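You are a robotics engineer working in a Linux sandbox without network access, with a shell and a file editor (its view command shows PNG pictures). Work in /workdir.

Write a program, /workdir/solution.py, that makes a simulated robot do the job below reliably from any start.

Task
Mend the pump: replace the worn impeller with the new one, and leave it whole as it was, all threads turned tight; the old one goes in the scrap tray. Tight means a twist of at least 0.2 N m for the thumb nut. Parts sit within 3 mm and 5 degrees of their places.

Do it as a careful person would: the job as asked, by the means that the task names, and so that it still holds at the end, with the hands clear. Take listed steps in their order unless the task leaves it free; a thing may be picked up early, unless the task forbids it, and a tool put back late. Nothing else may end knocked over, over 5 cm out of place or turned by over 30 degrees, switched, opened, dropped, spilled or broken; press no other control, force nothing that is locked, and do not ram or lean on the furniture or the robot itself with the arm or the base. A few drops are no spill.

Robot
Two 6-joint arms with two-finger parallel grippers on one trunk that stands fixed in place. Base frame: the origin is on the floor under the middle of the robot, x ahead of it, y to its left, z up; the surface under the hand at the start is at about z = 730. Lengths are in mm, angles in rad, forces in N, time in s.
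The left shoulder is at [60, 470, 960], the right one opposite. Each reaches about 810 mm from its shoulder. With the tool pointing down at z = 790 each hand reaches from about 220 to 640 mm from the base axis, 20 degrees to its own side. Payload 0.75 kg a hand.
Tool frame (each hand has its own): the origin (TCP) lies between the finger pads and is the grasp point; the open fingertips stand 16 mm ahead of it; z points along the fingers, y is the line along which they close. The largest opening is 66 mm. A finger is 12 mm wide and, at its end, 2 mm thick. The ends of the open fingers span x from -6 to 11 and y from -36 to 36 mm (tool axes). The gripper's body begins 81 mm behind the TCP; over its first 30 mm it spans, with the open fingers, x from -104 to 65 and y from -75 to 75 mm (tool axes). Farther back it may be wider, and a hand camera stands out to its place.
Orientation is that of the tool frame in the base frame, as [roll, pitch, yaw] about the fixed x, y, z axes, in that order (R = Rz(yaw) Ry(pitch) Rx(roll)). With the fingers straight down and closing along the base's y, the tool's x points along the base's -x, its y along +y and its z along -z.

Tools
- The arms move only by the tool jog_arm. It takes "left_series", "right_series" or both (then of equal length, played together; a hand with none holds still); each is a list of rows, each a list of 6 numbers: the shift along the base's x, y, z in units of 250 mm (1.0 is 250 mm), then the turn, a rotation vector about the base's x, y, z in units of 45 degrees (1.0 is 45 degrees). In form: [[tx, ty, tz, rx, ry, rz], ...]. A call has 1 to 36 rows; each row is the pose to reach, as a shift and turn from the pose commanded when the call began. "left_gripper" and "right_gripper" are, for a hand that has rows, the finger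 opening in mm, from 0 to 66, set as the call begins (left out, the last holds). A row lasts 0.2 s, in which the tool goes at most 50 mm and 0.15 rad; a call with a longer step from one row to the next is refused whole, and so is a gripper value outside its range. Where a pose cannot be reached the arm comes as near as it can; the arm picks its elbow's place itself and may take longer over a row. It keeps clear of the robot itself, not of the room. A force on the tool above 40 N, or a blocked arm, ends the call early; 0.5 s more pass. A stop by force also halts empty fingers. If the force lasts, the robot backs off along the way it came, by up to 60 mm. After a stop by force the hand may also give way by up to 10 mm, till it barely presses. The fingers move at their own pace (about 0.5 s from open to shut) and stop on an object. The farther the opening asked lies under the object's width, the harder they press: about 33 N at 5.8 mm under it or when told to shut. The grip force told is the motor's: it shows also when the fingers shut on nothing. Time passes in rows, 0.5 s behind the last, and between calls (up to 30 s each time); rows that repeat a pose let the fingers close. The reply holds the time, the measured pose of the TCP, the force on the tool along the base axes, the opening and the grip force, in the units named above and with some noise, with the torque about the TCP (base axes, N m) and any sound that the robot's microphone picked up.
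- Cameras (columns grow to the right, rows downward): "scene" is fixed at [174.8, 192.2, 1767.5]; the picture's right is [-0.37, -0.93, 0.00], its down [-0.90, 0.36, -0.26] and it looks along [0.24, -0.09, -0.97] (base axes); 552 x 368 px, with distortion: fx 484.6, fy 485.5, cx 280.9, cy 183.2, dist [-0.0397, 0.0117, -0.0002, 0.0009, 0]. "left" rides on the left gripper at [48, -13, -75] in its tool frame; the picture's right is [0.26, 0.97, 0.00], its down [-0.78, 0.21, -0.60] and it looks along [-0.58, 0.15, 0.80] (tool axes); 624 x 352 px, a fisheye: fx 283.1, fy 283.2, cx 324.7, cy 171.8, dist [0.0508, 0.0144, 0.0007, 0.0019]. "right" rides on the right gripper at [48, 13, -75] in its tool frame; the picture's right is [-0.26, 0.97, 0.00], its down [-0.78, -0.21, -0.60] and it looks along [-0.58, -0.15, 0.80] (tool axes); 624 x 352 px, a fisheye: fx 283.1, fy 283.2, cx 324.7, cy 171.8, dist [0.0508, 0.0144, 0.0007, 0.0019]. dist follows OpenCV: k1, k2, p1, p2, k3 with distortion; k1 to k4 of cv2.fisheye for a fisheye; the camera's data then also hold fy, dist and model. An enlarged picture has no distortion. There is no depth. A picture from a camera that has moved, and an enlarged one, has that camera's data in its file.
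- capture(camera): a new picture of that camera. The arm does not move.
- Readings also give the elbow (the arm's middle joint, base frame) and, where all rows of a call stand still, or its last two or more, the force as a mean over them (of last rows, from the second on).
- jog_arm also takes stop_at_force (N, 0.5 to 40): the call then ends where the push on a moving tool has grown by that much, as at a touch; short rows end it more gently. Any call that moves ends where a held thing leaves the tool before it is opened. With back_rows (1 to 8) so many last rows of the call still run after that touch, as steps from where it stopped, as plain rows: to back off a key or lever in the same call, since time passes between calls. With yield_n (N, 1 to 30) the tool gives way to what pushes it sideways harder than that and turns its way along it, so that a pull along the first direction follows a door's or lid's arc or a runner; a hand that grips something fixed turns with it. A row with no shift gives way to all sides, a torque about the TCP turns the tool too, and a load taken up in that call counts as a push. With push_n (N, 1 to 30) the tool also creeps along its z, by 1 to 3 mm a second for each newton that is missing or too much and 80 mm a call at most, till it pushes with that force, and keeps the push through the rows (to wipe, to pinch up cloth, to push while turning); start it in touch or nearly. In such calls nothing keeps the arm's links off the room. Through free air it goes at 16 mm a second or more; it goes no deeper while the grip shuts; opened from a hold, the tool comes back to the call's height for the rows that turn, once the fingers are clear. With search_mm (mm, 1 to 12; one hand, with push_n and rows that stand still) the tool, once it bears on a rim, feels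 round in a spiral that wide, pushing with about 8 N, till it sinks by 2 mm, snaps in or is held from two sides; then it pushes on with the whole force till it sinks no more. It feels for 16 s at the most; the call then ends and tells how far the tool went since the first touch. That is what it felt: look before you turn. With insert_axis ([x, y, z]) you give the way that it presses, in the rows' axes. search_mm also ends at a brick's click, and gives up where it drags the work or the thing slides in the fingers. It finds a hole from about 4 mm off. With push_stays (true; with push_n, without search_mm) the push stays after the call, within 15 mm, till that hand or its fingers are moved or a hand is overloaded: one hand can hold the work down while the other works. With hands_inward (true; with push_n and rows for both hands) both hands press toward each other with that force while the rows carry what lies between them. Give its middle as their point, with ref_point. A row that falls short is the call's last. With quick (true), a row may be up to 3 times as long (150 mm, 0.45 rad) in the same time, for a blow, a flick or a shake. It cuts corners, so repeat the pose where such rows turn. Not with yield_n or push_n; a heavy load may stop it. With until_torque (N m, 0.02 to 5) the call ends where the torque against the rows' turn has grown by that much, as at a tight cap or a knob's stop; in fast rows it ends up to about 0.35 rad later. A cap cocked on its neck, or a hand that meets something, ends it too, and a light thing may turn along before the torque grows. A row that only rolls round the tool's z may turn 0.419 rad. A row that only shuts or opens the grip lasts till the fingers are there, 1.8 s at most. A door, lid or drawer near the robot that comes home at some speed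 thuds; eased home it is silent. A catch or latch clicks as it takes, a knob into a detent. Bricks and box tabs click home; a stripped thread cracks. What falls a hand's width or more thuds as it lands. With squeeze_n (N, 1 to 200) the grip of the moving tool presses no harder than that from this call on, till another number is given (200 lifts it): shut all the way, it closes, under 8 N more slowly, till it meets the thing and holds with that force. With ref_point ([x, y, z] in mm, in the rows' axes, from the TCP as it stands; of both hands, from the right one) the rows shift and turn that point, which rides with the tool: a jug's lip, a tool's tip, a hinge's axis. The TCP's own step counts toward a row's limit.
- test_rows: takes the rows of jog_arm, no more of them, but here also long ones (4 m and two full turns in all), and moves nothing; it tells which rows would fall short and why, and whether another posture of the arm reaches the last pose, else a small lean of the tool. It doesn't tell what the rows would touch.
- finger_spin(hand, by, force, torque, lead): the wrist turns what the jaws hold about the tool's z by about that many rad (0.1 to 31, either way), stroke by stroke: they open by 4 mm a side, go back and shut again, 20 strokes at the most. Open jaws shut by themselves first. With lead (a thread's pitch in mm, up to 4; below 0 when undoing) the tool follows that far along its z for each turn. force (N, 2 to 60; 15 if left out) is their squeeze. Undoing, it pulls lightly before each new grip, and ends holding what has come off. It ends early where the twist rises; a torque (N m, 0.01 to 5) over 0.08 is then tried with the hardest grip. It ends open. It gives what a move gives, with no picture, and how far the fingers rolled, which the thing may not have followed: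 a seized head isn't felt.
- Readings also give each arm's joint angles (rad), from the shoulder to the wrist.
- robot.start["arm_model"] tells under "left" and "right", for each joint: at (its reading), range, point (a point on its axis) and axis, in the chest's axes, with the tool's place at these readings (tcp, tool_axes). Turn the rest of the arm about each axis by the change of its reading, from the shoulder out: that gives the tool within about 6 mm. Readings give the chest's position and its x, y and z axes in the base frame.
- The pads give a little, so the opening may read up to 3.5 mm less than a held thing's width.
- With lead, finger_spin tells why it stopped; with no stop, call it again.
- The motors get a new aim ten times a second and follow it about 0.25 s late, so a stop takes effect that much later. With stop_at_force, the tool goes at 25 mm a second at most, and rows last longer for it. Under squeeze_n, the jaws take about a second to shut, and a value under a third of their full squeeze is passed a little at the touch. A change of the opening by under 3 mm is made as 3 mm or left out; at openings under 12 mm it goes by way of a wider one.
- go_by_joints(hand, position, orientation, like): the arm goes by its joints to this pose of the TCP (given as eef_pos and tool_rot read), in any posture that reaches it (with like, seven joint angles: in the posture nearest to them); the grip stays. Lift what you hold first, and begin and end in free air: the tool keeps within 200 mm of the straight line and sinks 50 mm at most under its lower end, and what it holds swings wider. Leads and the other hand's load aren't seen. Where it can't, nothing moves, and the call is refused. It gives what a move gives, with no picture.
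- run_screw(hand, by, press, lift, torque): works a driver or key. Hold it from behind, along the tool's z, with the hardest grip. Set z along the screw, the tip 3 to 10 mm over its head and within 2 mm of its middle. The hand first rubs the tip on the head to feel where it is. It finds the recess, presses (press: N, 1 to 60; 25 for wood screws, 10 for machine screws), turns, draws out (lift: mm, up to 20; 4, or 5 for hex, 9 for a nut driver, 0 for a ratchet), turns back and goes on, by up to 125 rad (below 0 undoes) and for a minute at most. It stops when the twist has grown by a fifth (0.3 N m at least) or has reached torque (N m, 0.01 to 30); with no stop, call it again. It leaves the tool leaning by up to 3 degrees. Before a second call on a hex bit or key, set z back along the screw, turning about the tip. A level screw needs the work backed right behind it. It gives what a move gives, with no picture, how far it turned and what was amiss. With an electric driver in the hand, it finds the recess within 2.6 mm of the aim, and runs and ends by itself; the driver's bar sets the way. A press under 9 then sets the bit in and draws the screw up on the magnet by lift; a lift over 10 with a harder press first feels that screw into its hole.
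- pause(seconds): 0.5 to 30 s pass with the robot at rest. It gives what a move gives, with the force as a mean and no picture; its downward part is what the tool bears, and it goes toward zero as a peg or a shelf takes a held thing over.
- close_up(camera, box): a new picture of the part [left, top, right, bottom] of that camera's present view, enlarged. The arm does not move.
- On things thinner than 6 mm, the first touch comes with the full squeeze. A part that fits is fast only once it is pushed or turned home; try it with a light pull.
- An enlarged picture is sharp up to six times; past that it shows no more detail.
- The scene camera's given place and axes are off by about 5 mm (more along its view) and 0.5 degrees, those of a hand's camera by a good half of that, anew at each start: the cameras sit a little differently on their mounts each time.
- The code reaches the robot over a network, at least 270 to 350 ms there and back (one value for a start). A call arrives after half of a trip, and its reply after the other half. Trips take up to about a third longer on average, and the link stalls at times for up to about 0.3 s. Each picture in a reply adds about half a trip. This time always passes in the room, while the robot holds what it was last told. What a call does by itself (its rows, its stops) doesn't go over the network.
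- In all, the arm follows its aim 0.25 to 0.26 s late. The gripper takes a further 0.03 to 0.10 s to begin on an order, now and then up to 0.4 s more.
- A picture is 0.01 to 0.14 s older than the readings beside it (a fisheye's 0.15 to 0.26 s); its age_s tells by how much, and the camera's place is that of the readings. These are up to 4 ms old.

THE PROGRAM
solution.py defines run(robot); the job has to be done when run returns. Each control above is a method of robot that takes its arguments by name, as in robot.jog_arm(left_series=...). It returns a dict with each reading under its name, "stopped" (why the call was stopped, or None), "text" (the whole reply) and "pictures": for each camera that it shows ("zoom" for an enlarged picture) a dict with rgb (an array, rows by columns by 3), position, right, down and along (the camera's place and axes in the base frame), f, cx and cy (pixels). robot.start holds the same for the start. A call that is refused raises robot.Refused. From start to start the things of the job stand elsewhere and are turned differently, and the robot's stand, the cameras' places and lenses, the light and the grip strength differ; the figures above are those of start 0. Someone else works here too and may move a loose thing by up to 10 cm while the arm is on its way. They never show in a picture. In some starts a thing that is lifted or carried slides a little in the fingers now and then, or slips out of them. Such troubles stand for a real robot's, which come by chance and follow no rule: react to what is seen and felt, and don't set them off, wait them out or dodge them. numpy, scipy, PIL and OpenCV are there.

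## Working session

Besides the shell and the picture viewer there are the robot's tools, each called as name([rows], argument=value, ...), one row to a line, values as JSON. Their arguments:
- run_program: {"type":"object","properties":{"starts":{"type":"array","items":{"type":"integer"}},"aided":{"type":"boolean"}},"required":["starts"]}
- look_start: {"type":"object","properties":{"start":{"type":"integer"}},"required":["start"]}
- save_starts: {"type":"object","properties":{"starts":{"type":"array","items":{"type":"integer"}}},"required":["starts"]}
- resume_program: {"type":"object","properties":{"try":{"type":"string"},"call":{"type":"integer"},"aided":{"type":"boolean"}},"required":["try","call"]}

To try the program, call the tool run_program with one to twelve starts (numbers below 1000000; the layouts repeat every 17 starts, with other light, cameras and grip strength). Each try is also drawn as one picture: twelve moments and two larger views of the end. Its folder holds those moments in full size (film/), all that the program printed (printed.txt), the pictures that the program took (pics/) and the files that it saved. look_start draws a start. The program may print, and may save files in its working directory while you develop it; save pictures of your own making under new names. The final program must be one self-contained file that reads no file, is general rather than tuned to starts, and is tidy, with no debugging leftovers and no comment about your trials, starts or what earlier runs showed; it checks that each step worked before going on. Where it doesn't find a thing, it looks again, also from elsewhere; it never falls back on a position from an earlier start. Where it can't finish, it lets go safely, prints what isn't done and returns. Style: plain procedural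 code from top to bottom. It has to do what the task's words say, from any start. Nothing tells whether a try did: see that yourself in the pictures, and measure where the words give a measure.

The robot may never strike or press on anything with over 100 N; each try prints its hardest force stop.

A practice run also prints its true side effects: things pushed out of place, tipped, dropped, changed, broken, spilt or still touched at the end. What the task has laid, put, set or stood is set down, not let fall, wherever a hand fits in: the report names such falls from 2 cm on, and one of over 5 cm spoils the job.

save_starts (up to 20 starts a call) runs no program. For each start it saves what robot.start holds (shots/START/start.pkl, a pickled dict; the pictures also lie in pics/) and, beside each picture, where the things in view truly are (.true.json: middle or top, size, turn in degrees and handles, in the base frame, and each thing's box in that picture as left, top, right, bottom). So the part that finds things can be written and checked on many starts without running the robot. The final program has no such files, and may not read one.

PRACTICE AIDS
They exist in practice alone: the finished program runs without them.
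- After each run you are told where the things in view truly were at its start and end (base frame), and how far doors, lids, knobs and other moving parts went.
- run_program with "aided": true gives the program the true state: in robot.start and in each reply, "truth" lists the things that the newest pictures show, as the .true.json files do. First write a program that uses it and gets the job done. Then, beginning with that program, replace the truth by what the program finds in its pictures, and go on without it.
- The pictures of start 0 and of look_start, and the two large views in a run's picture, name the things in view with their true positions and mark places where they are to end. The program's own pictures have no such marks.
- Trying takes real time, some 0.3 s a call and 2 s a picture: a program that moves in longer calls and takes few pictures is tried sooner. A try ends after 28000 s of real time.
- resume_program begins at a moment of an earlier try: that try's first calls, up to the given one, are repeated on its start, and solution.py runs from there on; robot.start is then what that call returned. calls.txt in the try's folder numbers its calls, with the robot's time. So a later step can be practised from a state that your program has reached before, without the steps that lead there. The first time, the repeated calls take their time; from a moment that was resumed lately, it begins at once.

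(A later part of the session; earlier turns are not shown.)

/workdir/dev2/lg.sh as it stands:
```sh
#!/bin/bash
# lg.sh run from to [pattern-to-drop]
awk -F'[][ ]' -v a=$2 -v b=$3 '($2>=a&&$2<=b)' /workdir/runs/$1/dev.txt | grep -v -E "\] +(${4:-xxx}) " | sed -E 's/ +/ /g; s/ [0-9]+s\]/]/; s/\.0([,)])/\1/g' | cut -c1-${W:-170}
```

View /workdir/start0/pics/000_scene.png

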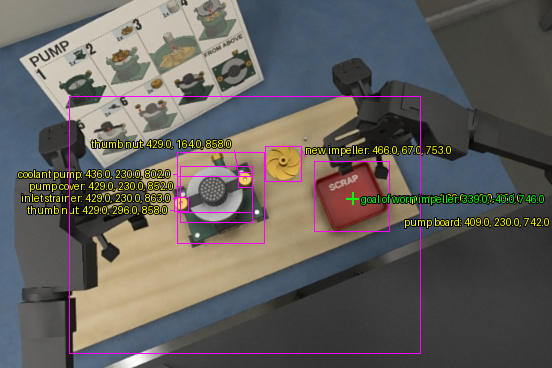

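```bash
cd /workdir && for r in 141 148 142; do echo == $r; grep -E "TEXT left hand out" runs/047_start$r/dev.txt | cut -c1-210 | head -5; done; W=200 dev2/lg.sh 047_start141 434 478 "fit|fingers" | head -60
```

```text
== 141
[468 1010s] TEXT left hand out of reach, approached as far as the arm can: row 2 (row 2: the arm would meet the robot's body; short by 5.0 mm and 0.0 rad)
[476 1024s] TEXT left hand out of reach, approached as far as the arm can: row 2 (row 2: the arm would meet the robot's body; short by 8.0 mm and 0.0 rad)
[484 1039s] TEXT left hand out of reach, approached as far as the arm can: row 2 (row 2: the arm would meet the robot's body; short by 6.0 mm and 0.0 rad)
[492 1053s] TEXT left hand out of reach, approached as far as the arm can: row 2 (row 2: the arm would meet the robot's body; short by 7.0 mm and 0.0 rad)
[500 1067s] TEXT left hand out of reach, approached as far as the arm can: row 2 (row 2: the arm would meet the robot's body; short by 6.0 mm and 0.0 rad)
== 148
[363 793s] TEXT left hand out of reach, approached as far as the arm can: row 1 (row 1: the arm would meet the robot's body; short by 6.0 mm and 0.0 rad)
[372 816s] TEXT left hand out of reach, approached as far as the arm can: row 4 (row 4: the arm would meet the robot's body; short by 6.0 mm and 0.0 rad)
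[377 826s] TEXT left hand out of reach, approached as far as the arm can: row 8 (row 8: the arm would meet the robot's body; short by 4.0 mm and 0.0 rad)
[399 880s] TEXT left hand out of reach, approached as far as the arm can: row 4 (row 4: the arm would meet the robot's body; short by 5.0 mm and 0.0 rad)
[415 918s] TEXT left hand out of reach, approached as far as the arm can: row 3 (row 3: the arm would meet the robot's body; short by 11.0 mm and 0.0 rad)
== 142
[636 1358s] TEXT left hand out of reach, approached as far as the arm can: row 13 (row 13: joint 2 at its end (1 is at the shoulder); short by 9.0 mm and 0.087 rad)
[434] FOUND hub cap (506.8 313.1 752.3 | h -180.0 tilt 1.0 -0) tilt 179 [(508, 309, 749, -101, 180)]
[434] INSTALL hub cap
[434] PARK left hub cap
[434] PICK left hub cap
[435] move left (506.9 313.1 963.0 | h 71.7 tilt 0.0 0) off [-1.11 1.74 -0.69 -0.06 0.31 0.03] F [-1.6 0.6 -1.3] T [-0.07 -0.09 0. ] w 65.9 0
[436] move left (506.9 313.1 801.3 | h 71.7 tilt 0.0 0) off [-0.05 -0.09 1.41 -0.01 0.07 0.01] F [-3.1 1.8 -0.6] T [-0.03 -0.11 -0.06] w 65.9 0
[438] move left (504.7 313.6 777.9 | h 71.7 tilt 0.0 0) off [-0.12 -0.7 -0.17 -0.04 -0.04 0.1 ] F [ 4. -0.7 -1.2] T [0.03 0.13 0.04] w 31.1 0
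[439] move left (504.7 313.6 761.9 | h 71.7 tilt 0.0 0) off [-1.51 -0.3 -1.75 0.08 0.1 0.2 ] F [ 0.8 0. -0.6] T [ 0.08 0.08 -0.01] w 31.1 0
[441] settle 2 off [-0.32 -0.12 -0.45 0.05 0.04 0.13] trim [-0.36 2.35 -6.11 1.42 2.81 -0.52]
[443] move left (504.8 313.8 776.6 | h 71.6 tilt 0.1 0.1) off [ 0.12 -1.1 -1.5 -0.13 0.16 -0.08] F [ 2.2 -0.6 -0.3] T [ 0.08 0.1 -0.04] w 16.7 33
[444] move left (504.9 312.7 924.0 | h 71.5 tilt -0.1 -0.1) off [-0.26 1.7 1.14 -0.1 0.06 -0.04] F [-2.3 0.9 -1.5] T [-0.05 -0.02 0.01] w 16.7 33
[445] move left (276.8 225.1 924.0 | h 42.3 tilt 26.0 23.7) off [-0.97 -1.14 0.57 -0.18 0.05 0.4 ] F [ 0.3 1.7 -0.8] T [0.11 0.02 0.07] w 16.7 33
[446] move left (276.8 225.1 789.7 | h 42.3 tilt 26.0 23.7) off [ 1.08 -1.93 0.18 -0.47 -0.04 -0.19] F [ 0. 1.4 -1. ] T [-0.14 0. -0.06] w 16.7 33
[446] SET_DOWN left
[446] CHECK_GRASP left
[449] move left (286.7 234.2 786.7 | h 42.3 tilt -26.0 -23.7) off [ 1.67 0.11 -1.39 0.07 -0.14 -0.05] F [-0.7 -1. -1.4] T [ 0.02 -0.15 0.02] w 16.7 33
[450] move left (286.7 234.2 775.7 | h 42.3 tilt -26.0 -23.7) off [ 0.01 0.85 -1.13 0.15 0.07 -0.43] F [-1.6 -0.5 0.3] T [ 0.05 -0.13 0.08] w 16.7 33
[451] move left (286.7 234.2 766.7 | h 42.3 tilt -26.0 -23.7) off [ 0.91 0.99 0.9 -0.16 -0.3 -0.24] F [ 2.8 -1.5 -0.8] T [ 0.02 0.02 -0.05] w 16.7 33
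[452] move left (286.7 234.2 757.7 | h 42.3 tilt -26.0 -23.7) off [ 1.72 -0.05 4.46 -0.38 -0.4 -0.45] F [-2.1 3.3 6.6] T [ 0.09 -0.04 -0.01] w 16.7 33
[454] move left (289.1 233.8 773.6 | h 41.6 tilt -25.6 -23.9) off [ 0.24 0.86 -1.78 -0.23 0.18 -0.27] F [ 0.8 -1. -1.6] T [-0.04 0.05 0.02] w 30.8 0
[455] move left (289.1 233.8 803.6 | h 41.6 tilt -25.6 -23.9) off [ 0.04 1.03 -2.45 0.03 0.39 -0.49] F [ 0.4 0.4 -0.9] T [ 0.03 0.12 -0.05] w 65.9 0
[456] TROUBLE in set_down the hub cap is not where it was
[456] RECOVER
[458] move left (289.7 234.3 821.7 | h 41.9 tilt -26.0 -23.8) off [ 0.13 -0.18 -0.57 0.01 0.11 -0.04] F [ 0.7 -1.6 -0.5] T [-0.04 0.07 -0.03] w 65.9 0
[459] move left (289.8 234.1 924.0 | h 42.0 tilt -26.1 -23.8) off [-0.47 -0.17 -1.32 0.17 -0.06 -0.26] F [-1.3 0.4 -1.9] T [-0.08 -0.04 0.01] w 65.9 0
[459] SEARCH hub cap
[459] SPOT_FROM_HAND left hub cap
[460] move left (244.9 276.0 964.0 | h -46.8 tilt 0.0 0) off [ 0.31 -0. 1.21 -0.33 -0.13 -0.01] F [ 0.6 -1.5 -0.5] T [-0.01 0.01 0.01] w 65.9 0
[463] INSTALL hub cap
[463] PARK left hub cap
[463] PICK left hub cap
[464] move left (274.0 216.2 965.6 | h 42.7 tilt 25.8 23.8) off [-1.15 -0.42 -0.04 -0.38 0.25 0.39] F [-0.1 2.2 -0.9] T [-0.12 0.03 -0.02] w 65.9 0
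[465] move left (274.0 216.2 798.4 | h 42.7 tilt 25.8 23.8) off [-2.03 -0.66 2.24 -0.37 -0.07 0.12] F [-2.1 1.9 -0.2] T [ 0. -0.07 0.03] w 65.9 0
[467] move left (272.9 219.3 774.7 | h 42.9 tilt 25.8 23.9) off [-0.64 -1.05 0.7 -0.19 -0.05 -0.06] F [ 0.3 -0.4 -0.6] T [-0.06 0. -0.03] w 30.8 0
[468] TEXT left hand out of reach, approached as far as the arm can: row 2 (row 2: the arm would meet the robot's body; short by 5.0 mm and 0.0 rad)
[469] TROUBLE in pick the left arm fell short: out of reach
[469] RECOVER
[471] move left (272.7 215.5 788.5 | h 43.3 tilt 25.8 23.2) off [-0.36 -0.24 -2.19 0.25 0.08 0.34] F [-1.6 1.2 -0.6] T [ 0.02 -0.04 0.02] w 38.9 0
[472] move left (272.3 215.2 924.0 | h 43.4 tilt 25.6 23.6) off [-0.39 1.3 -0.86 0. -0.06 0.24] F [-0.6 1.5 -1.5] T [ 0.02 -0.05 -0.06] w 38.9 0
[472] INSTALL hub cap
[472] PARK left hub cap
[472] PICK left hub cap
[473] move left (272.9 219.3 800.7 | h 42.9 tilt 25.8 23.9) off [-0.22 -2.66 0.56 -0.26 -0.12 0.12] F [ 0.4 -2.2 -0.6] T [0.11 0.03 0.09] w 65.9 0
[475] move left (273.0 219.3 774.6 | h 42.9 tilt 25.7 23.9) off [ 0.28 -0.53 -0.72 0.03 0.17 0.17] F [ 0.5 1.9 -0.9] T [-0.13 0. -0.1 ] w 30.8 0
[476] TEXT left hand out of reach, approached as far as the arm can: row 2 (row 2: the arm would meet the robot's body; short by 8.0 mm and 0.0 rad)
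[477] TROUBLE in pick the left arm fell short: out of reach
[477] RECOVER
```

```bash
cd /workdir && W=190 dev2/lg.sh 047_start142 596 640 "fingers|settle|move" | grep -v "share 0.[0-7]" | head -70
```

```text
[596] fit 270 right thumb nut share 0.84 n 64 (376.8 327.7 741.5 | h -0.0 tilt -0.0 0) moved [ 0.61 0.9 -0.5 -0.01 -0. -0.01] [(430, 311, 750, -169, 0), (368, 332, 750, 30, 180)]
[596] fit 271 right thumb nut share 0.83 n 64 (374.9 328.0 741.7 | h -0.0 tilt 13.0 -2) moved [-1.3 1.19 -0.28 2.03 13.13 -0. ] [(430, 311, 750, -169, 0), (368, 332, 750, 30, 180)]
[596] fit 273 right thumb nut share 0.86 n 66 (374.8 328.0 742.0 | h -0.0 tilt 13.3 -2) moved [ 0.52 1.22 -0.28 2.03 -0.94 -0.28] [(430, 311, 750, -169, 0), (368, 332, 750, 30, 180)]
[596] fit 278 right thumb nut share 0.83 n 63 (373.7 327.9 742.7 | h -0.3 tilt 16.1 -1.1) moved [ 1.36 3.35 -0.68 17.82 -13.62 -3.03] [(430, 311, 750, -169, 0), (368, 332, 750, 30, 180)]
[596] fit 282 right thumb nut share 0.96 n 73 (376.8 327.8 763.1 | h -180.0 tilt 1.5 -0.8) moved [ 0.56 1. 5.12 -0.83 -1.54 0.02] [(430, 311, 750, -169, 0), (368, 332, 750, 30, 180)]
[596] FOUND right thumb nut (376.8 327.7 741.5 | h -0.0 tilt 0.0 0) tilt 0 [(430, 311, 750, -169, 0), (368, 332, 750, 30, 180)]
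[596] FASTEN right thumb nut
[596] INSTALL right thumb nut
[596] PICK left right thumb nut
[599] fit 283 right thumb nut share 0.82 n 62 (376.2 326.7 741.4 | h -2.7 tilt -0.0 0) moved [-0.67 -0.99 -0.08 -0. -0. -2.66] [(430, 311, 750, -169, 0), (368, 332, 750, 30, 180)]
[599] fit 284 right thumb nut share 0.94 n 72 (375.3 326.7 739.3 | h -0.0 tilt 12.5 0.2) moved [-1.58 -0.98 -2.25 -0.18 12.56 -0.03] [(430, 311, 750, -169, 0), (368, 332, 750, 30, 180)]
[603] INSERT left
[607] fit 285 pump share 0.85 n 242 (439.2 124.0 742.4 | h -0.3 tilt 0.0 0) moved [-0.03 0. 0.28 -0.02 0.03 -0.01] [(437, 130, 802, -90, 0)]
[607] CHECK_GRASP left
[613] FEEL (1,) off [-1.34 0.73 -2.03 0.18 0.16 -0. ] F [ 0.3 1.4 -1.4] T [-0.15 -0.04 -0.03] w 24.2 33
[617] IS_ON_SEAT left right thumb nut
[619] TROUBLE in install the right thumb nut is not on its seat
[619] RECOVER
[621] FASTEN right thumb nut
[621] INSTALL right thumb nut
[621] PICK left right thumb nut
[623] fit 291 right thumb nut share 0.89 n 66 (435.7 61.2 851.6 | h -5.5 tilt 7.6 -8.1) moved [-3.17 3.31 -4.89 7.76 8.05 -5.25] [(430, 311, 750, -169, 0), (429, 64, 858, -5, 180)]
[623] fit 292 right thumb nut share 0.85 n 61 (436.0 61.2 850.6 | h 4.2 tilt 7.3 -9.4) moved [-2.83 1.37 -6.07 -4.57 6.33 5.25] [(430, 311, 750, -169, 0), (429, 64, 858, -5, 180)]
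[623] fit 293 right thumb nut share 0.88 n 65 (435.2 61.3 852.3 | h -6.0 tilt 9.0 -7.5) moved [-1.71 3.4 -4.41 6.34 -4.86 -6.63] [(430, 311, 750, -169, 0), (429, 64, 858, -5, 180)]
[623] fit 297 right thumb nut share 0.82 n 60 (434.4 62.1 854.0 | h 6.1 tilt 12.2 -9.9) moved [ -0.55 1.92 -3.86 -4.96 -18.82 4.97] [(430, 311, 750, -169, 0), (429, 64, 858, -5, 180)]
[623] fit 302 right thumb nut share 0.92 n 69 (437.7 59.1 869.0 | h -179.8 tilt 1.1 -2.7) moved [-1.12 1.21 -3.46 -2.69 -1.09 -0.03] [(430, 311, 750, -169, 0), (429, 64, 858, -5, 180)]
[626] fit 303 right thumb nut share 0.93 n 70 (436.6 57.0 868.5 | h -179.8 tilt 2.2 0.7) moved [-1.12 -2.12 -0.53 3.44 -1.13 0.1 ] [(430, 311, 750, -169, 0), (429, 64, 858, -5, 180)]
[634] INSERT left
[636] TEXT left hand out of reach, approached as far as the arm can: row 13 (row 13: joint 2 at its end (1 is at the shoulder); short by 9.0 mm and 0.087 rad)
[637] TROUBLE in insert the left arm fell short: out of reach
[637] RECOVER
[639] FASTEN right thumb nut
[639] INSTALL right thumb nut
[639] PARK left right thumb nut
```

```bash
cd /workdir && W=150 dev2/lg.sh 047_start142 224 253 "fingers|settle" | head -40; echo; W=150 dev2/lg.sh 047_start144 556 600 "fingers|settle" | grep -v "share 0.[0-6]" | head -50
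```

```text
[224] fit 96 worn impeller share 0.24 n 21 (437.7 130.2 819.9 | h -0.5 tilt -0.0 0) moved [-0.68 6.19 -0.23 -0. -0. 0. ] [(300, 9, 753, -110, 0)]
[224] fit 97 worn impeller share 0.44 n 37 (437.1 130.1 819.9 | h -0.5 tilt -4.6 6.3) moved [-1.29 6.06 -0.2 -6.31 -4.65 0.01] [(300, 9, 753, -110, 0)
[224] fit 98 worn impeller share 0.30 n 28 (438.2 119.6 821.0 | h -0.5 tilt 0.0 -12) moved [-0.2 -5.06 0.78 -2.24 0.02 0. ] [(300, 9, 753, -110, 0)]
[224] fit 99 worn impeller share 0.39 n 48 (435.8 126.8 823.6 | h -0.4 tilt 11.4 -2.6) moved [-1.97 2.75 3.36 2.64 -2.82 -0.31] [(300, 9, 753, -110, 0
[224] fit 100 worn impeller share 0.21 n 13 (441.7 118.6 821.0 | h -0.5 tilt -3.8 12.3) moved [ 3.28 -4.85 0.81 1.92 -3.77 0.44] [(300, 9, 753, -110, 
[224] fit 101 worn impeller share 0.41 n 34 (435.7 124.4 821.0 | h -0.5 tilt -5.1 -4.4) moved [-3.32 0.36 0.78 4.39 9.23 0.49] [(300, 9, 753, -110, 0)
[224] fit 102 worn impeller share 0.14 n 17 (437.5 133.9 821.2 | h -0.5 tilt 4.7 -29.3) moved [-0.85 8.44 0.61 -3.58 4.69 1.41] [(300, 9, 753, -110, 0
[224] fit 103 worn impeller share 0.32 n 37 (430.4 126.9 821.2 | h -0.4 tilt 18.5 -11.6) moved [ -6.74 2.16 0.62 -5.34 -10.78 -0.2 ] [(300, 9, 753, -1
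[224] fit 104 worn impeller share 0.26 n 25 (430.1 119.5 820.7 | h -0.5 tilt 21.1 10.3) moved [-7.1 -3.8 0.13 6.5 -8.07 -0.53] [(300, 9, 753, -110, 0)
[224] fit 105 worn impeller share 0.18 n 14 (435.4 117.0 821.2 | h -0.4 tilt 3.7 24.7) moved [-2.97 -5.62 0.63 8.84 3.62 -1.1 ] [(300, 9, 753, -110, 0
[224] fit 106 worn impeller share 0.24 n 19 (440.4 118.8 821.3 | h -0.5 tilt -30.2 9.3) moved [ 0.83 -4.52 0.72 6.92 -2.1 2.15] [(300, 9, 753, -110, 0
[224] fit 107 worn impeller share 0.17 n 18 (442.0 121.5 821.3 | h -0.5 tilt -22.6 -28.1) moved [ 2.39 -3.21 0.71 12.59 4.79 4.1 ] [(300, 9, 753, -110
[224] fit 108 worn impeller share 0.93 n 150 (308.8 3.0 741.3 | h 0.0 tilt 0.0 -0) moved [ 0.42 -0.4 -0.72 0. 0.01 0.04] [(300, 9, 753, -110, 0)]
[224] FOUND worn impeller (308.8 3.0 741.3 | h 0.0 tilt 0.0 0) tilt 0 [(300, 9, 753, -110, 0)]
[224] SCRAP
[225] move left (329.9 600.1 1010.0 | h 25.8 tilt 0.0 0) off [-0.09 0.51 -0.31 0.03 0.15 -0.06] F [-2.3 -1.6 -2.9] T [-0.02 -0.13 0.02] w 66.0 0
[226] move right (334.0 -39.8 992.1 | h 57.5 tilt 12.2 19.2) off [ 0.42 -1.9 -0.83 0.02 -0.11 -0.14] F [-2.1 -3.3 -1.6] T [ 0.08 0.03 -0.02] w 66.0 0
[227] fit 109 pump share 0.72 n 236 (429.6 120.8 734.1 | h 1.7 tilt -1.0 2) moved [-8.74 -3.21 -8.02 -2.03 -1. 2.16] [(436, 130, 802, -90, 0)]
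[228] move right (360.8 2.4 942.1 | h 88.5 tilt 9.4 14.7) off [-0.78 -1.01 -1.06 -0.34 0.26 -0.05] F [-0.2 1. 0.2] T [-0.02 -0.04 0.02] w 66.0 0
[229] fit 110 pump share 0.80 n 260 (439.7 124.6 743.8 | h -0.5 tilt -0.1 -0.2) moved [ 1.27 0.51 1.66 0.25 -0.06 -0.05] [(436, 130, 802, -90, 0)]
[230] move right (360.8 2.4 942.1 | h 26.5 tilt 9.4 14.7) off [ 0.12 -0.05 -1.28 -0.22 0.17 -0.14] F [0.8 2. 0.5] T [-0.12 0.04 0.02] w 66.0 0
[231] fit 111 pump share 0.81 n 191 (436.6 123.7 740.8 | h -0.5 tilt 0.1 0.2) moved [-1.81 -0.31 -1.31 -0.2 0.1 -0.01] [(436, 130, 802, -90, 0)]
[232] move right (307.1 -82.0 932.1 | h 57.5 tilt 20.0 31.4) off [-0. 1.47 4.72 0.55 -0.24 -0.07] F [-0.3 2.1 0.9] T [-0.1 0.09 -0.01] w 66.0 0
[233] fit 112 pump share 0.74 n 249 (441.4 123.7 741.9 | h -1.1 tilt -0.3 0.3) moved [ 3.01 -0.38 -0.24 -0.29 -0.25 -0.61] [(436, 130, 802, -90, 0)]
[233] fit 113 fingers share 1.00 n 72 (2.5 -0.2 0.7 | h -0.1 tilt -0.1 -0.2) moved [ 2.5 -0.2 0.69 0.18 -0.07 -0.08] 
[233] fit 114 fingers share 1.00 n 72 (2.5 -0.2 0.7 | h -0.1 tilt -0.1 -0.2) moved [ 2.49 -0.21 3.68 0.18 -0.08 -0.09] 
[233] fit 115 fingers share 1.00 n 72 (2.5 -0.2 0.7 | h -0.1 tilt -0.1 -0.2) moved [ 2.49 -0.2 -2.27 0.18 -0.07 -0.08] 
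[233] fit 116 fingers share 1.00 n 72 (2.5 -0.2 0.7 | h -0.1 tilt -0.1 -0.2) moved [ 2.51 -0.21 6.65 0.18 -0.07 -0.09] 
[233] fit 117 fingers share 1.00 n 72 (2.5 -0.2 0.8 | h -0.1 tilt -0.1 -0.2) moved [ 2.48 -0.2 -5.23 0.18 -0.07 -0.08] 
[233] calib right [-0.48 -0.08 -0.09 0.89 -0.94 1.61] [ 3.39 -6.28 -0.67] [-2.63 0.04 -0.8 -0.42 -0.03 0.09]
[234] move right (345.3 -145.9 936.5 | h 49.5 tilt 0.0 0) off [-0.11 0.18 -1.31 0. 0.11 0.26] F [-0.8 -1.1 -0.8] T [0.03 0.05 0.03] w 66.0 0
[235] move right (345.3 -145.9 892.0 | h 49.5 tilt 0.0 0) off [ 0.76 -0.23 -0.62 0.05 -0.19 -0.08] F [1.4 2.2 0. ] T [-0.02 0.05 -0.04] w 66.0 0
[236] fit 118 scrap tray share 0.71 n 145 (346.2 -146.1 741.4 | h 89.2 tilt 0.0 0) moved [ 0.86 -0.2 -0.63 -0. 0.01 -0.49] [(339, -140, 754, -90, 0)]
[236] PICK right worn impeller
[237] move right (346.2 -146.3 924.0 | h 49.4 tilt 0.1 -0) off [ 0.2 0.53 0.09 0. -0.03 0.03] F [ 1.5 1.5 -0.5] T [ 0.08 -0.08 0.01] w 66.0 0
[238] move right (308.8 3.0 924.0 | h 108.7 tilt 0.0 0) off [ 0.39 -0.17 -1.07 -0.17 0.04 0.14] F [2.1 5.5 1. ] T [-0.09 0.13 -0.04] w 66.0 0
[239] move right (308.8 3.0 812.8 | h 108.7 tilt 0.0 0) off [-0.43 0.29 0.03 -0.16 -0.11 0.01] F [-0.2 1.1 0.1] T [ 0.03 0.01 -0.02] w 66.0 0
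[240] fit 119 worn impeller share 0.93 n 126 (307.8 3.2 741.8 | h -0.1 tilt -0.0 0) moved [-0.99 0.19 0.5 -0.01 -0.01 -0.17] [(300, 9, 753, -110, 0)]
[241] move right (308.8 3.1 924.0 | h 108.6 tilt 0.1 -0.2) off [-0.78 0.39 -2.38 -0.17 -0.05 -0.02] F [ 0.8 2.6 -0.4] T [ 0.06 -0.02 0.02] w 66.0 0
[242] move right (307.8 3.2 924.0 | h 40.1 tilt 0.0 0) off [ 0.78 1.04 4.18 0.44 -0.33 0.05] F [-3. -7. -2.3] T [ 0.15 -0.04 0.01] w 66.0 0

[556] move left (423.9 130.3 887.7 | h 20.1 tilt 0.2 0) off [-0.5 -0.08 -0.82 0.14 0.23 -0. ] F [ 2. -2. 0.9] T [ 0.02 0.14 -0.02] w 51.8 33
[557] move left (423.4 130.2 874.2 | h 20.1 tilt 0.2 0) off [ 0.32 0.17 2.98 0.08 0.08 -0.12] F [ 2.8 -1.7 7.1] T [0.54 0.21 0. ] w 51.8 33
[559] move left (424.3 129.8 887.3 | h 20.0 tilt 0.4 -0.2) off [ 0.56 -0.87 1.81 -0.34 -0.26 0.06] F [ 1.8 -1. -1.3] T [0. 0.01 0. ] w 62.6 0
[560] move left (424.3 129.8 917.3 | h 20.0 tilt 0.4 -0.2) off [ 0.1 0.12 2.7 -0.07 -0.16 0.08] F [-0.3 0.4 0.6] T [0.06 0.02 0.01] w 65.9 0
[560] IS_ON_SEAT left strainer
[561] fit 358 pump share 0.81 n 284 (423.9 130.1 742.2 | h -0.2 tilt 0.0 0) moved [-0.17 -0.21 0.23 -0. 0.02 0.03] [(436, 130, 802, -90, 0)]
[562] fit 359 strainer share 0.87 n 239 (423.8 129.9 846.3 | h -0.2 tilt 0.2 0.1) moved [-0.1 -0.14 0.09 -0.1 0.15 -0.01] [(430, 129, 863, -90, 0)]
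[562] CHECKPOINT 11 call 562
[562] FASTEN right thumb nut
[562] INSTALL right thumb nut
[562] PARK left right thumb nut
[562] PICK left right thumb nut
[563] move left (357.7 318.7 924.0 | h 63.6 tilt -15.6 -31.5) off [ 0.85 0.09 0.66 0.25 -0.31 -0.08] F [ 2.4 -0.9 0.1] T [-0.04 0.11 -0.05] w 65.9 0
[564] move left (357.7 318.7 810.0 | h 63.6 tilt -15.6 -31.5) off [ 0.92 -0.07 -0.4 0.29 -0.29 -0.06] F [-0.8 -0.3 -0.1] T [ 0.03 0. -0.04] w 65.9 0
[565] fit 362 right thumb nut share 0.96 n 73 (357.8 321.2 748.1 | h -136.7 tilt -15.8 -29.2) moved [ 3.04 6.54 -1.39 16.85 -16.71 -1.89] [(428, 310, 
[566] move left (359.0 317.9 924.0 | h 63.4 tilt -15.4 -31.2) off [-0.49 0.64 0.97 -0. -0.09 0.24] F [-0.1 0.6 -0.5] T [-0.11 0.13 -0.02] w 65.9 0
[567] move left (355.6 317.1 924.0 | h 64.3 tilt 0.0 0) off [ 0.31 0.25 1.25 -0.18 -0.23 0.09] F [ 1. -0.7 0.4] T [-0.04 0.01 0.01] w 65.9 0
[568] move left (355.6 317.1 809.7 | h 64.3 tilt 0.0 0) off [ 0.59 -0.28 0.14 -0.11 0.05 -0.09] F [ 0.2 -0.5 -0.6] T [ 0.01 -0.01 0. ] w 65.9 0
[569] fit 363 right thumb nut share 1.00 n 76 (357.3 321.5 747.3 | h -136.7 tilt -16.9 -31.2) moved [-0.47 0.3 -0.87 2.57 -1.33 0.03] [(428, 310, 750,
[570] move left (356.3 316.5 924.0 | h 64.3 tilt -0.1 -0.1) off [-3. 0.14 -0.27 -0.23 0.08 -0.08] F [-1.6 1.2 -0.7] T [ 0. -0.13 0. ] w 65.9 0
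[571] move left (352.0 311.0 924.0 | h 64.3 tilt 15.2 31.6) off [ 0.12 -1.16 -2.45 0.18 0.62 0.12] F [ 2. -1.7 0.4] T [ 0.09 -0.02 0.03] w 65.9 0
[572] move left (352.0 311.0 806.2 | h 64.3 tilt 15.2 31.6) off [-0.28 0.01 -1.08 -0.18 0.07 0.06] F [ 0.5 0. -1.8] T [-0.06 0.01 -0.01] w 65.9 0
[573] fit 364 right thumb nut share 0.83 n 59 (356.2 322.3 746.0 | h -136.6 tilt -10.8 -33.4) moved [-1.08 0.83 -1.29 2.06 6.14 2.3 ] [(428, 310, 750,
[573] fit 366 right thumb nut share 0.85 n 58 (355.9 321.2 745.4 | h -137.1 tilt -9.8 -29.3) moved [ 0.96 2.12 -0.34 16.68 -10.04 -1.67] [(428, 310, 7
[573] fit 369 right thumb nut share 0.86 n 65 (357.0 319.3 745.8 | h -137.2 tilt -15.4 -23.8) moved [ 0.1 2.16 -0.03 24.77 -1.89 2.62] [(428, 310, 750
[573] fit 370 right thumb nut share 0.87 n 59 (355.6 322.8 745.2 | h -136.7 tilt -7.9 -32.9) moved [ 0.66 1.19 -1.71 0.9 -7.92 -2.42] [(428, 310, 750,
[573] fit 375 right thumb nut share 0.85 n 56 (356.3 321.2 745.9 | h -136.9 tilt -11.6 -30.3) moved [-2.59 1.88 -1.08 14.25 16.56 6.16] [(428, 310, 75
[574] move left (352.0 311.0 924.0 | h 64.3 tilt 15.1 31.6) off [ 0.1 -0.11 -0.15 0.08 0.18 0.29] F [ 0.6 -1.1 -0.9] T [0.13 0.02 0.03] w 65.9 0
[575] move left (354.7 317.6 924.0 | h 64.3 tilt 0.0 0) off [ 0.76 -0.3 1.15 0.13 -0.37 -0.22] F [ 1.8 -0.3 1.8] T [ 0.05 0.14 -0.01] w 65.9 0
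[576] move left (354.7 317.6 807.3 | h 64.3 tilt 0.0 0) off [-0.45 0.18 -0.02 0.19 0.17 0.01] F [-0.4 0.8 -0.4] T [ 0.05 -0.03 0. ] w 65.9 0
[577] fit 392 right thumb nut share 1.00 n 76 (357.4 321.1 747.6 | h -136.6 tilt -17.1 -30.7) moved [ 1.17 -1.19 1.58 -2.66 -6.37 -2.37] [(428, 310, 7
[577] TROUBLE in pick the right thumb nut could not be approached
[577] RECOVER
[579] move left (354.5 317.7 827.4 | h 64.2 tilt -0.1 0) off [ 0.15 0.36 0.39 0.11 -0.05 0.01] F [ 0.9 -0.2 0.6] T [0.05 0.15 0.03] w 65.9 0
[580] move left (354.6 318.1 924.0 | h 64.2 tilt -0.0 0.1) off [-1.33 0.88 -0.47 0.07 -0.09 -0.17] F [-0.3 -0.7 0. ] T [0.03 0.1 0.04] w 65.9 0
[580] FASTEN right thumb nut
[580] INSTALL right thumb nut
[580] PARK left right thumb nut
[580] PICK left right thumb nut
[581] move left (352.1 310.7 924.0 | h 64.2 tilt 15.3 31.6) off [-1.14 -0.97 -1.85 -0.03 0.27 0.13] F [-0.1 -0.8 -0.5] T [-0.02 0. -0.01] w 65.9 0
[582] move left (352.1 310.7 806.6 | h 64.2 tilt 15.3 31.6) off [-0.43 -0.19 -0.4 -0. 0.19 0.24] F [-0.4 0.4 -1.3] T [-0.07 -0.04 -0.07] w 65.9 0
[583] fit 393 right thumb nut share 0.86 n 61 (356.4 322.5 745.8 | h -136.5 tilt -10.9 -33.3) moved [-0.98 1.36 -1.77 2.47 6.15 2.38] [(428, 310, 750,
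[583] fit 395 right thumb nut share 0.90 n 60 (355.8 322.5 745.5 | h -136.5 tilt -8.5 -32.7) moved [ 0.81 3.7 -0.66 20.71 -8.98 -0.98] [(428, 310, 750
[583] fit 399 right thumb nut share 0.83 n 57 (355.7 322.4 745.7 | h -136.5 tilt -8.3 -33.4) moved [ 0.71 1.03 -1.53 1.55 -8.51 -2.45] [(428, 310, 750
[583] fit 404 right thumb nut share 0.86 n 57 (355.9 321.7 745.9 | h -137.4 tilt -10.0 -31.8) moved [-2.96 2.64 -1.34 16.24 18.36 6.39] [(428, 310, 75
[584] move left (351.9 310.5 924.0 | h 64.3 tilt 15.0 31.7) off [-1.62 -0.52 -0.36 0.07 -0.08 -0.05] F [-2.1 1.7 -0.9] T [-0.05 -0.04 -0.05] w 65.9 0
[585] move left (354.9 317.8 924.0 | h 64.4 tilt 0.0 0) off [ 0.89 0.22 1.35 0.08 -0.47 0.09] F [-0.7 -0.1 -0.9] T [-0.02 -0.1 -0.03] w 65.9 0
[586] move left (354.9 317.8 807.1 | h 64.4 tilt 0.0 0) off [ 0.18 0.4 0.67 -0.05 -0.1 0.08] F [-0.5 0.2 -1. ] T [-0.02 -0.05 -0.02] w 65.9 0
[587] fit 421 right thumb nut share 1.00 n 76 (357.6 321.3 747.3 | h -136.5 tilt -17.2 -31.2) moved [ 1.18 -1.12 1.51 -1.88 -6.34 -2.27] [(428, 310, 7
[588] move left (355.5 318.0 924.0 | h 64.4 tilt 0.1 0) off [ 0.41 -0.23 -0.06 0.14 0.05 0.1 ] F [-2.1 0.5 -1.1] T [-0.04 -0.12 0.01] w 65.9 0
```

```bash
cd /workdir && W=170 dev2/lg.sh 047_start149 474 487 "fingers|settle" | grep -v "share 0.[0-6]"| head -24; echo; W=170 dev2/lg.sh 047_start150 180 250 "settle" | grep -v "share 0.[0-7]" | head -70
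```

```text
[474] fit 296 right thumb nut share 0.70 n 46 (367.2 212.1 747.1 | h 2.2 tilt 16.1 5.4) moved [ 0.19 -0.13 4.9 -4.83 2.14 2.84] [(429, 311, 750, -163, 0), (356, 218, 752,
[474] fit 301 right thumb nut share 0.71 n 47 (366.8 210.6 748.3 | h 1.4 tilt 17.1 14.1) moved [ 1.78 0.63 4.9 3.43 -11.77 2.34] [(429, 311, 750, -163, 0), (356, 218, 752
[474] fit 303 right thumb nut share 1.00 n 66 (377.6 210.0 747.2 | h 3.1 tilt -35.6 13.3) moved [ 4.72 0.05 3.83 0.54 -8.22 4.48] [(429, 311, 750, -163, 0), (356, 218, 75
[474] FOUND right thumb nut (377.6 210.0 747.2 | h 3.1 tilt -35.6 13.3) tilt 42 [(429, 311, 750, -163, 0), (356, 218, 752, -41, 40)]
[474] FASTEN right thumb nut
[474] INSTALL right thumb nut
[474] PARK left right thumb nut
[474] PICK left right thumb nut
[475] move left (372.6 211.8 964.2 | h -29.9 tilt 0.0 0) off [-2.06 0.41 -0.78 0.22 0.39 0.02] F [-2.7 2.1 -2. ] T [-0.01 -0.07 -0.01] w 66.0 0
[476] move left (372.6 211.8 808.2 | h -29.9 tilt 0.0 0) off [ 2.29 -1.81 0.97 -0.16 -0.17 -0.01] F [ 2.7 -3. 0.2] T [ 0.08 0.05 -0.03] w 66.0 0
[477] fit 304 right thumb nut share 0.88 n 58 (376.6 209.8 747.2 | h 3.2 tilt -32.6 11.8) moved [-1.04 -0.18 -0.02 1.76 3.98 0.14] [(429, 311, 750, -163, 0), (356, 218, 7
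[478] move left (372.0 211.4 782.6 | h -30.0 tilt 0.0 0) off [ 0.87 -0.69 1.66 -0.06 -0.1 0.14] F [ 2.5 -3.1 -0.4] T [0.08 0.06 0. ] w 39.0 0
[479] move left (372.0 211.4 766.6 | h -30.0 tilt 0.0 0) off [ 6.25 -5.75 13.11 -1.51 -1.71 0.1 ] F [-6.5 5.3 14. ] T [-1.36 -1.8 0.02] w 39.0 0
[479] TROUBLE in pick something is in the way of the hand
[479] RECOVER
[481] move left (378.0 205.3 800.2 | h -29.9 tilt 1.5 -1.6) off [-2.35 1.25 -2.9 0.12 0.46 -0.12] F [ 1.3 -1.5 -0.4] T [0.11 0.09 0. ] w 47.1 0
[482] move left (375.7 206.5 924.0 | h -30.0 tilt 1.1 -1.5) off [-1.53 1.62 -2.99 0.34 0.25 -0.1 ] F [-0.1 0.5 -1. ] T [-0.01 0.01 -0.02] w 47.1 0
[482] FASTEN right thumb nut
[482] INSTALL right thumb nut
[482] PARK left right thumb nut
[482] PICK left right thumb nut
[483] move left (372.0 211.4 808.6 | h -30.0 tilt 0.0 0) off [ 1.61 -1.41 0.8 -0.21 -0.14 0.09] F [ 0.8 -0.7 -0.9] T [-0.03 -0.05 0.01] w 66.0 0
[484] fit 305 right thumb nut share 0.91 n 60 (376.9 209.5 747.0 | h 3.2 tilt -32.7 11.9) moved [ 0.37 -0.32 -0.21 -0.09 -0.17 0. ] [(429, 311, 750, -163, 0), (356, 218, 
[485] move left (372.4 211.1 782.3 | h -30.0 tilt 0.0 0) off [ 0.4 -0.91 1.48 -0.22 -0.01 0.07] F [0. 0.4 2.3] T [-0.24 -0.26 0.02] w 39.0 0

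[180] FOUND hub cap (382.5 77.3 850.8 | h -36.4 tilt 15.0 -8.3) tilt 163 [(360, 109, 838, 169, 180)]
[180] TAKE_OFF hub cap
[180] PARK left hub cap
[180] PICK left hub cap
[181] move left (384.1 76.4 964.0 | h -38.8 tilt 0.0 0) off [-0.22 3.14 2.32 0.09 0.09 0.02] F [-3.2 2.8 -2.3] T [ 0.01 -0.06 -0.01] w 65.9 0
[182] move left (384.1 76.4 900.0 | h -38.8 tilt 0.0 0) off [ 1.94 0.15 1.61 -0.04 -0.02 -0.07] F [-0.3 -1.3 -0.3] T [ 0.09 0.03 -0.03] w 65.9 0
[183] fit 109 hub cap share 0.94 n 66 (381.4 76.4 854.6 | h -36.1 tilt 0.4 -0.1) moved [-1.11 -0.84 3.86 8.26 14.88 0. ] [(360, 109, 838, 169, 180)]
[184] move left (386.4 76.3 924.0 | h -38.9 tilt -0.1 -0.1) off [-0.81 1.28 -0.53 0.03 -0. 0.08] F [-2.4 3.4 -1.8] T [-0.07 -0.09 0.02] w 65.9 0
[185] move left (387.3 79.7 924.0 | h 29.7 tilt -30.5 -17.4) off [-0.36 0.58 -1.61 0.46 0.14 -0.09] F [-3.4 3. -0.8] T [-0.01 -0.13 0.06] w 65.9 0
[186] move left (387.3 79.7 901.3 | h 29.7 tilt -30.5 -17.4) off [ 1.27 -0.01 0.41 -0.11 -0.26 0.26] F [ 1.7 -1.8 -0.8] T [-0.08 -0.1 0.06] w 65.9 0
[187] fit 136 hub cap share 0.91 n 51 (387.6 74.0 856.1 | h -106.2 tilt -7.3 12) moved [ 4.66 -0.34 2.07 -8.37 -7.44 -0.38] [(360, 109, 838, 169, 180)]
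[188] move left (389.0 79.9 924.0 | h 29.7 tilt -30.3 -17.5) off [ 0.54 -0.37 -3.71 0.32 0.25 -0.2 ] F [-2.8 2.8 -1.4] T [ 0.01 -0.04 0.04] w 65.9 0
[189] move left (386.9 75.2 924.0 | h -38.7 tilt 0.0 0) off [ 0.42 0.06 0.86 -0.3 0.18 0.18] F [-0.2 2.8 -1.4] T [-0.1 -0.02 0. ] w 65.9 0
[190] move left (386.9 75.2 905.3 | h -38.7 tilt 0.0 0) off [ 0.47 -1.36 0.85 -0.05 -0.03 0.25] F [ 2.1 -2. 0. ] T [ 0.07 0.02 -0.04] w 65.9 0
[191] fit 142 hub cap share 0.82 n 90 (386.1 75.4 842.0 | h -12.3 tilt -20.5 -6.4) moved [-2.26 0.12 -2.5 6.52 -6.72 0.68] [(360, 109, 838, 169, 180)]
[191] fit 161 hub cap share 0.87 n 61 (381.6 76.1 853.9 | h -25.0 tilt 33.0 -11) moved [ -2.83 0.05 -1.81 -4.07 -11.36 0.09] [(360, 109, 838, 169, 180)]
[192] move left (385.1 74.9 878.1 | h -27.4 tilt 0.0 0) off [-0.57 -1.06 0.55 -0.17 -0.03 0.12] F [ 1.6 -2. 0.1] T [0.07 0.06 0. ] w 30.8 0
[193] move left (385.1 74.9 862.1 | h -27.4 tilt 0.0 0) off [-0.26 0.64 0.32 0.04 0.14 -0.04] F [ 1.5 -3. 0.1] T [ 0.08 0.05 -0.01] w 30.8 0
[198] fingers 0 F [-0.7 -0.3 -0.2] T [-0.1 0.03 0.02] w 7.8 33
[199] fingers 31 F [ 0.5 0.8 -1.2] T [-0.06 0.02 -0.05] w 30.8 0
[200] move left (384.4 75.8 873.4 | h -27.6 tilt 0.1 -0) off [-1.31 0.88 1.43 0.03 0.04 0.03] F [-2.8 2. -1.4] T [-0.06 -0.06 -0.01] w 30.8 0
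[201] move left (384.4 75.8 903.4 | h -27.6 tilt 0.1 -0) off [-1.84 1.38 1.78 0.11 0.12 -0.05] F [-2. 4. -1.9] T [-0.06 -0.12 -0.03] w 65.5 0
[201] TROUBLE in pick the fingers missed the hub cap
[201] RECOVER
[202] fingers 66.0 F [-2.4 1.9 -1.1] T [-0.01 -0.05 0.02] w 65.5 0
[203] move left (382.8 76.8 924.0 | h -27.6 tilt 0.1 0) off [-0.84 0.53 3.68 -0.12 -0.14 0.06] F [-0.8 0.8 0.3] T [ 0.13 0.06 -0.01] w 65.5 0
[203] TAKE_OFF hub cap
[203] PARK left hub cap
[203] PICK left hub cap
[204] move left (385.1 74.9 904.1 | h -27.4 tilt 0.0 0) off [ 0.19 0.21 0.39 -0.2 -0.15 0.07] F [-0.5 1.4 -0.7] T [-0.11 -0.06 -0.01] w 65.5 0
[205] fit 165 hub cap share 0.80 n 56 (380.7 75.4 854.5 | h -27.1 tilt 36.5 -7.5) moved [-0.88 -0.68 0.6 3.27 -4.24 1.65] [(360, 109, 838, 169, 180)]
[205] fit 170 hub cap share 0.81 n 88 (385.7 75.4 842.5 | h -13.3 tilt -23.2 -9.3) moved [-0.85 0.43 -0.79 9.56 -9.66 1.13] [(360, 109, 838, 169, 180)]
[205] fit 172 hub cap share 0.81 n 83 (378.7 76.5 842.7 | h -13.5 tilt 29.4 -13.6) moved [-3.43 -0.11 -1.51 -2.72 1.53 0.65] [(360, 109, 838, 169, 180)]
[205] fit 177 hub cap share 0.94 n 67 (380.9 75.3 855.6 | h -166.0 tilt -7.1 3.1) moved [-4.21 0.39 0.49 3.19 7.12 0.52] [(360, 109, 838, 169, 180)]
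[206] move left (385.5 74.7 924.0 | h -27.4 tilt 0.1 -0.2) off [-0.59 0.34 -0.03 0.14 0.11 -0.01] F [-3.7 2.6 -1.9] T [-0.07 -0.12 -0.02] w 65.5 0
[207] move left (373.9 72.9 924.0 | h 23.8 tilt 32.1 14.2) off [ 0.78 -1.61 1.04 -0.49 0.17 0.11] F [ 1. -3.4 0.6] T [0.09 0.06 0.07] w 65.5 0
[208] move left (373.9 72.9 902.4 | h 23.8 tilt 32.1 14.2) off [ 1.21 -2.85 -0.08 -0.1 0.33 -0.15] F [ 0.2 -0.2 0.4] T [0.04 0.01 0.03] w 65.5 0
[209] TROUBLE in pick the hub cap is not where it was
[209] RECOVER
[210] fingers 66.0 F [ 0.6 -2.5 0.2] T [0.09 0.03 0.09] w 65.5 0
[211] move left (375.3 70.0 922.1 | h 23.8 tilt 32.0 13.9) off [-0.81 0.02 -0.98 -0.01 0.19 0.04] F [-0.9 1.6 -0.8] T [-0.1 0.04 -0.03] w 65.5 0
[211] SEARCH hub cap
[211] SPOT_FROM_HAND left hub cap
[212] move left (342.8 121.7 964.0 | h -50.7 tilt 0.0 0) off [ 0.93 -1.32 0.28 -0.2 -0.28 0. ] F [ 0.3 -1.7 1.4] T [-0.07 -0.09 0. ] w 65.5 0
[214] fit 230 hub cap share 0.81 n 55 (381.8 78.0 852.0 | h -37.0 tilt 14.6 -3.5) moved [-1.08 3.26 -1.49 4.23 9.33 0.27] [(360, 109, 838, 169, 180)]
[215] TAKE_OFF hub cap
[215] PARK left hub cap
[215] PICK left hub cap
[216] move left (390.0 78.5 964.1 | h 7.0 tilt -34.9 -4.3) off [ 1.08 -0.65 -0.76 -1.16 -1.35 0.18] F [ 6.4 -5.7 1.9] T [ 0.03 0.1 -0.06] w 65.5 0
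[217] move left (390.0 78.5 898.9 | h 7.0 tilt -34.9 -4.3) off [-1.68 -0.52 -2.58 0.48 0.09 -0.13] F [ 3.1 -2.3 -0.1] T [0.03 0.05 0. ] w 65.5 0
[218] fit 260 hub cap share 0.88 n 49 (387.1 73.7 853.4 | h 98.5 tilt 1.6 9.5) moved [ 5.22 -1.85 1.75 -10.9 13.3 0.34] [(360, 109, 838, 169, 180)]
[218] fit 261 hub cap share 0.95 n 53 (387.3 73.6 854.4 | h -117.7 tilt -11.5 10.2) moved [ 2.4 -1.95 2.7 -10.06 -3.31 0.69] [(360, 109, 838, 169, 180)]
[219] move left (388.7 77.8 924.0 | h 7.3 tilt -34.9 -3.9) off [-0.73 0.48 -3.31 0.35 0.4 0.13] F [ 7.7 -6.2 0.1] T [ 0.04 0.07 -0.08] w 65.5 0
[220] move left (386.1 74.7 924.0 | h -38.8 tilt 0.0 0) off [ 1.44 0.48 1.97 -0.27 -0.14 0.24] F [ 0.7 -1.6 0.1] T [-0.09 -0.06 0.03] w 65.5 0
[221] move left (386.1 74.7 903.6 | h -38.8 tilt 0.0 0) off [ 1.09 0.85 1.48 -0.08 0.02 -0.22] F [-0.5 -0.3 0.2] T [0.02 0.05 0. ] w 65.5 0
[222] fit 270 hub cap share 0.80 n 84 (379.5 72.8 841.5 | h 33.7 tilt 29.8 17) moved [-3.6 -0.21 -2.16 -1.02 2.12 -0.11] [(360, 109, 838, 169, 180)]
[222] fit 285 hub cap share 0.80 n 56 (385.5 78.4 850.7 | h 149.5 tilt -0.8 -26.9) moved [-0.55 1.11 -3.27 -2.75 0.86 -0.01] [(360, 109, 838, 169, 180)]
[222] fit 286 hub cap share 0.87 n 61 (381.6 76.1 853.2 | h -76.3 tilt 32.5 -13.6) moved [ -2.01 0.64 -0.78 -6.74 -11.01 -0.54] [(360, 109, 838, 169, 180)]
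[222] fit 288 hub cap share 0.81 n 58 (385.9 72.5 855.8 | h -141.9 tilt -12.8 17.9) moved [-1.62 -0.15 1.78 -2.11 -1.73 0.06] [(360, 109, 838, 169, 180)]
[223] move left (385.0 74.7 877.5 | h -27.4 tilt 0.0 0) off [ 0.59 0.55 -1.37 0.28 0.19 0.14] F [ 3.7 -3.4 -0.6] T [ 0.05 0.01 -0.01] w 30.8 0
[224] move left (385.0 74.7 861.5 | h -27.4 tilt 0.0 0) off [-1.69 -0.17 0.28 0.03 0.01 -0.31] F [ 2.3 -2.9 -0.5] T [-0.01 -0.07 0.01] w 30.8 0
[228] fingers 0 F [-1.9 1.2 -0.3] T [-0.16 -0.12 -0.01] w 7.8 32
[229] fingers 31 F [-0.8 0.8 -1.2] T [-0.07 -0.08 0.01] w 30.8 0
[230] move left (384.7 74.8 873.5 | h -27.1 tilt 0.3 -0.2) off [-0.7 0.08 0.63 0.11 -0.06 -0.08] F [ 1.4 -0.3 -0.4] T [0.05 0.11 0.01] w 30.8 0
[231] move left (384.7 74.8 903.5 | h -27.1 tilt 0.3 -0.2) off [-1.33 -0.22 1.09 0.13 0.04 -0.1 ] F [-2.2 2. -1. ] T [-0.06 -0.09 -0.03] w 65.5 0
[231] TROUBLE in pick the fingers missed the hub cap
[231] RECOVER
[232] fingers 66.0 F [-2.7 2.3 -0.9] T [-0.08 -0.07 0.01] w 65.5 0
[233] move left (383.6 74.5 924.0 | h -27.2 tilt 0.3 -0.1) off [-0.34 0.33 1.98 -0.04 -0.11 0. ] F [-1.9 3.2 -1.6] T [-0.02 -0.09 0.02] w 65.5 0
[233] TAKE_OFF hub cap
```

```bash
cd /workdir && for f in runs/0[1-4]*/printed.txt; do d=$(dirname $f); case $d in *046_*|*047_*) continue;; esac; grep -h -i "slipped" $f | sed "s|^|$(basename $d) |" | cut -c1-120; done | head -60; ls runs | wc -l; ls runs | cut -c1-3 | uniq -c | tr '\n' ' '
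```

```text
021_start2 Trouble: the new impeller slipped out of the fingers.
022_start3 Trouble: the new impeller slipped out of the fingers.
033_start100 Trouble: the new impeller slipped out of the fingers.
033_start100 Trouble: the cover slipped out of the fingers.
033_start105 Trouble: the left thumb nut slipped out of the fingers.
033_start108 Trouble: the cover slipped out of the fingers.
033_start109 Trouble: the new impeller slipped out of the fingers.
038_start105 Trouble: the worn impeller slipped out of the fingers.
041_start105 Trouble: the worn impeller slipped out of the fingers.
041_start105 Trouble: the left thumb nut slipped out of the fingers.
041_start122 Trouble: the left thumb nut slipped out of the fingers.
041_start129 Trouble: the cover slipped out of the fingers.
042_start1004 Trouble: the worn impeller slipped out of the fingers.
042_start1006 Trouble: the right thumb nut slipped out of the fingers.
042_start1007 Trouble: the worn impeller slipped out of the fingers.
042_start1007 Trouble: the right thumb nut slipped out of the fingers.
042_start1010 Trouble: the right thumb nut slipped out of the fingers.
042_start1010 Trouble: the right thumb nut slipped out of the fingers.
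042_start1010 Trouble: the right thumb nut slipped out of the fingers.
042_start1010 Trouble: the right thumb nut slipped out of the fingers.
042_start1010 Trouble: the right thumb nut slipped out of the fingers.
042_start1010 Trouble: the right thumb nut slipped out of the fingers.
042_start1010 Trouble: the right thumb nut slipped out of the fingers.
042_start1010 Trouble: the right thumb nut slipped out of the fingers.
043_start1010 Trouble: the right thumb nut slipped out of the fingers.
043_start1010 Trouble: the left thumb nut slipped out of the fingers.
045_start1010 Trouble: the cover slipped out of the fingers.
139
      1 002       1 003       1 004       1 005       1 006       4 007       4 008       4 009       3 010       2 011       2 012       1 013       1 014       4 015       1 016       1 017       1 018       1 019       1 020       4 021       5 022       1 023       6 024       1 025       1 026       1 027       1 028       1 029       1 030       1 031       8 032      12 033       1 034       1 035       1 036       1 037      12 038       1 039       1 040      12 041      12 042       3 043       1 044       1 045       2 046      12 047 
```

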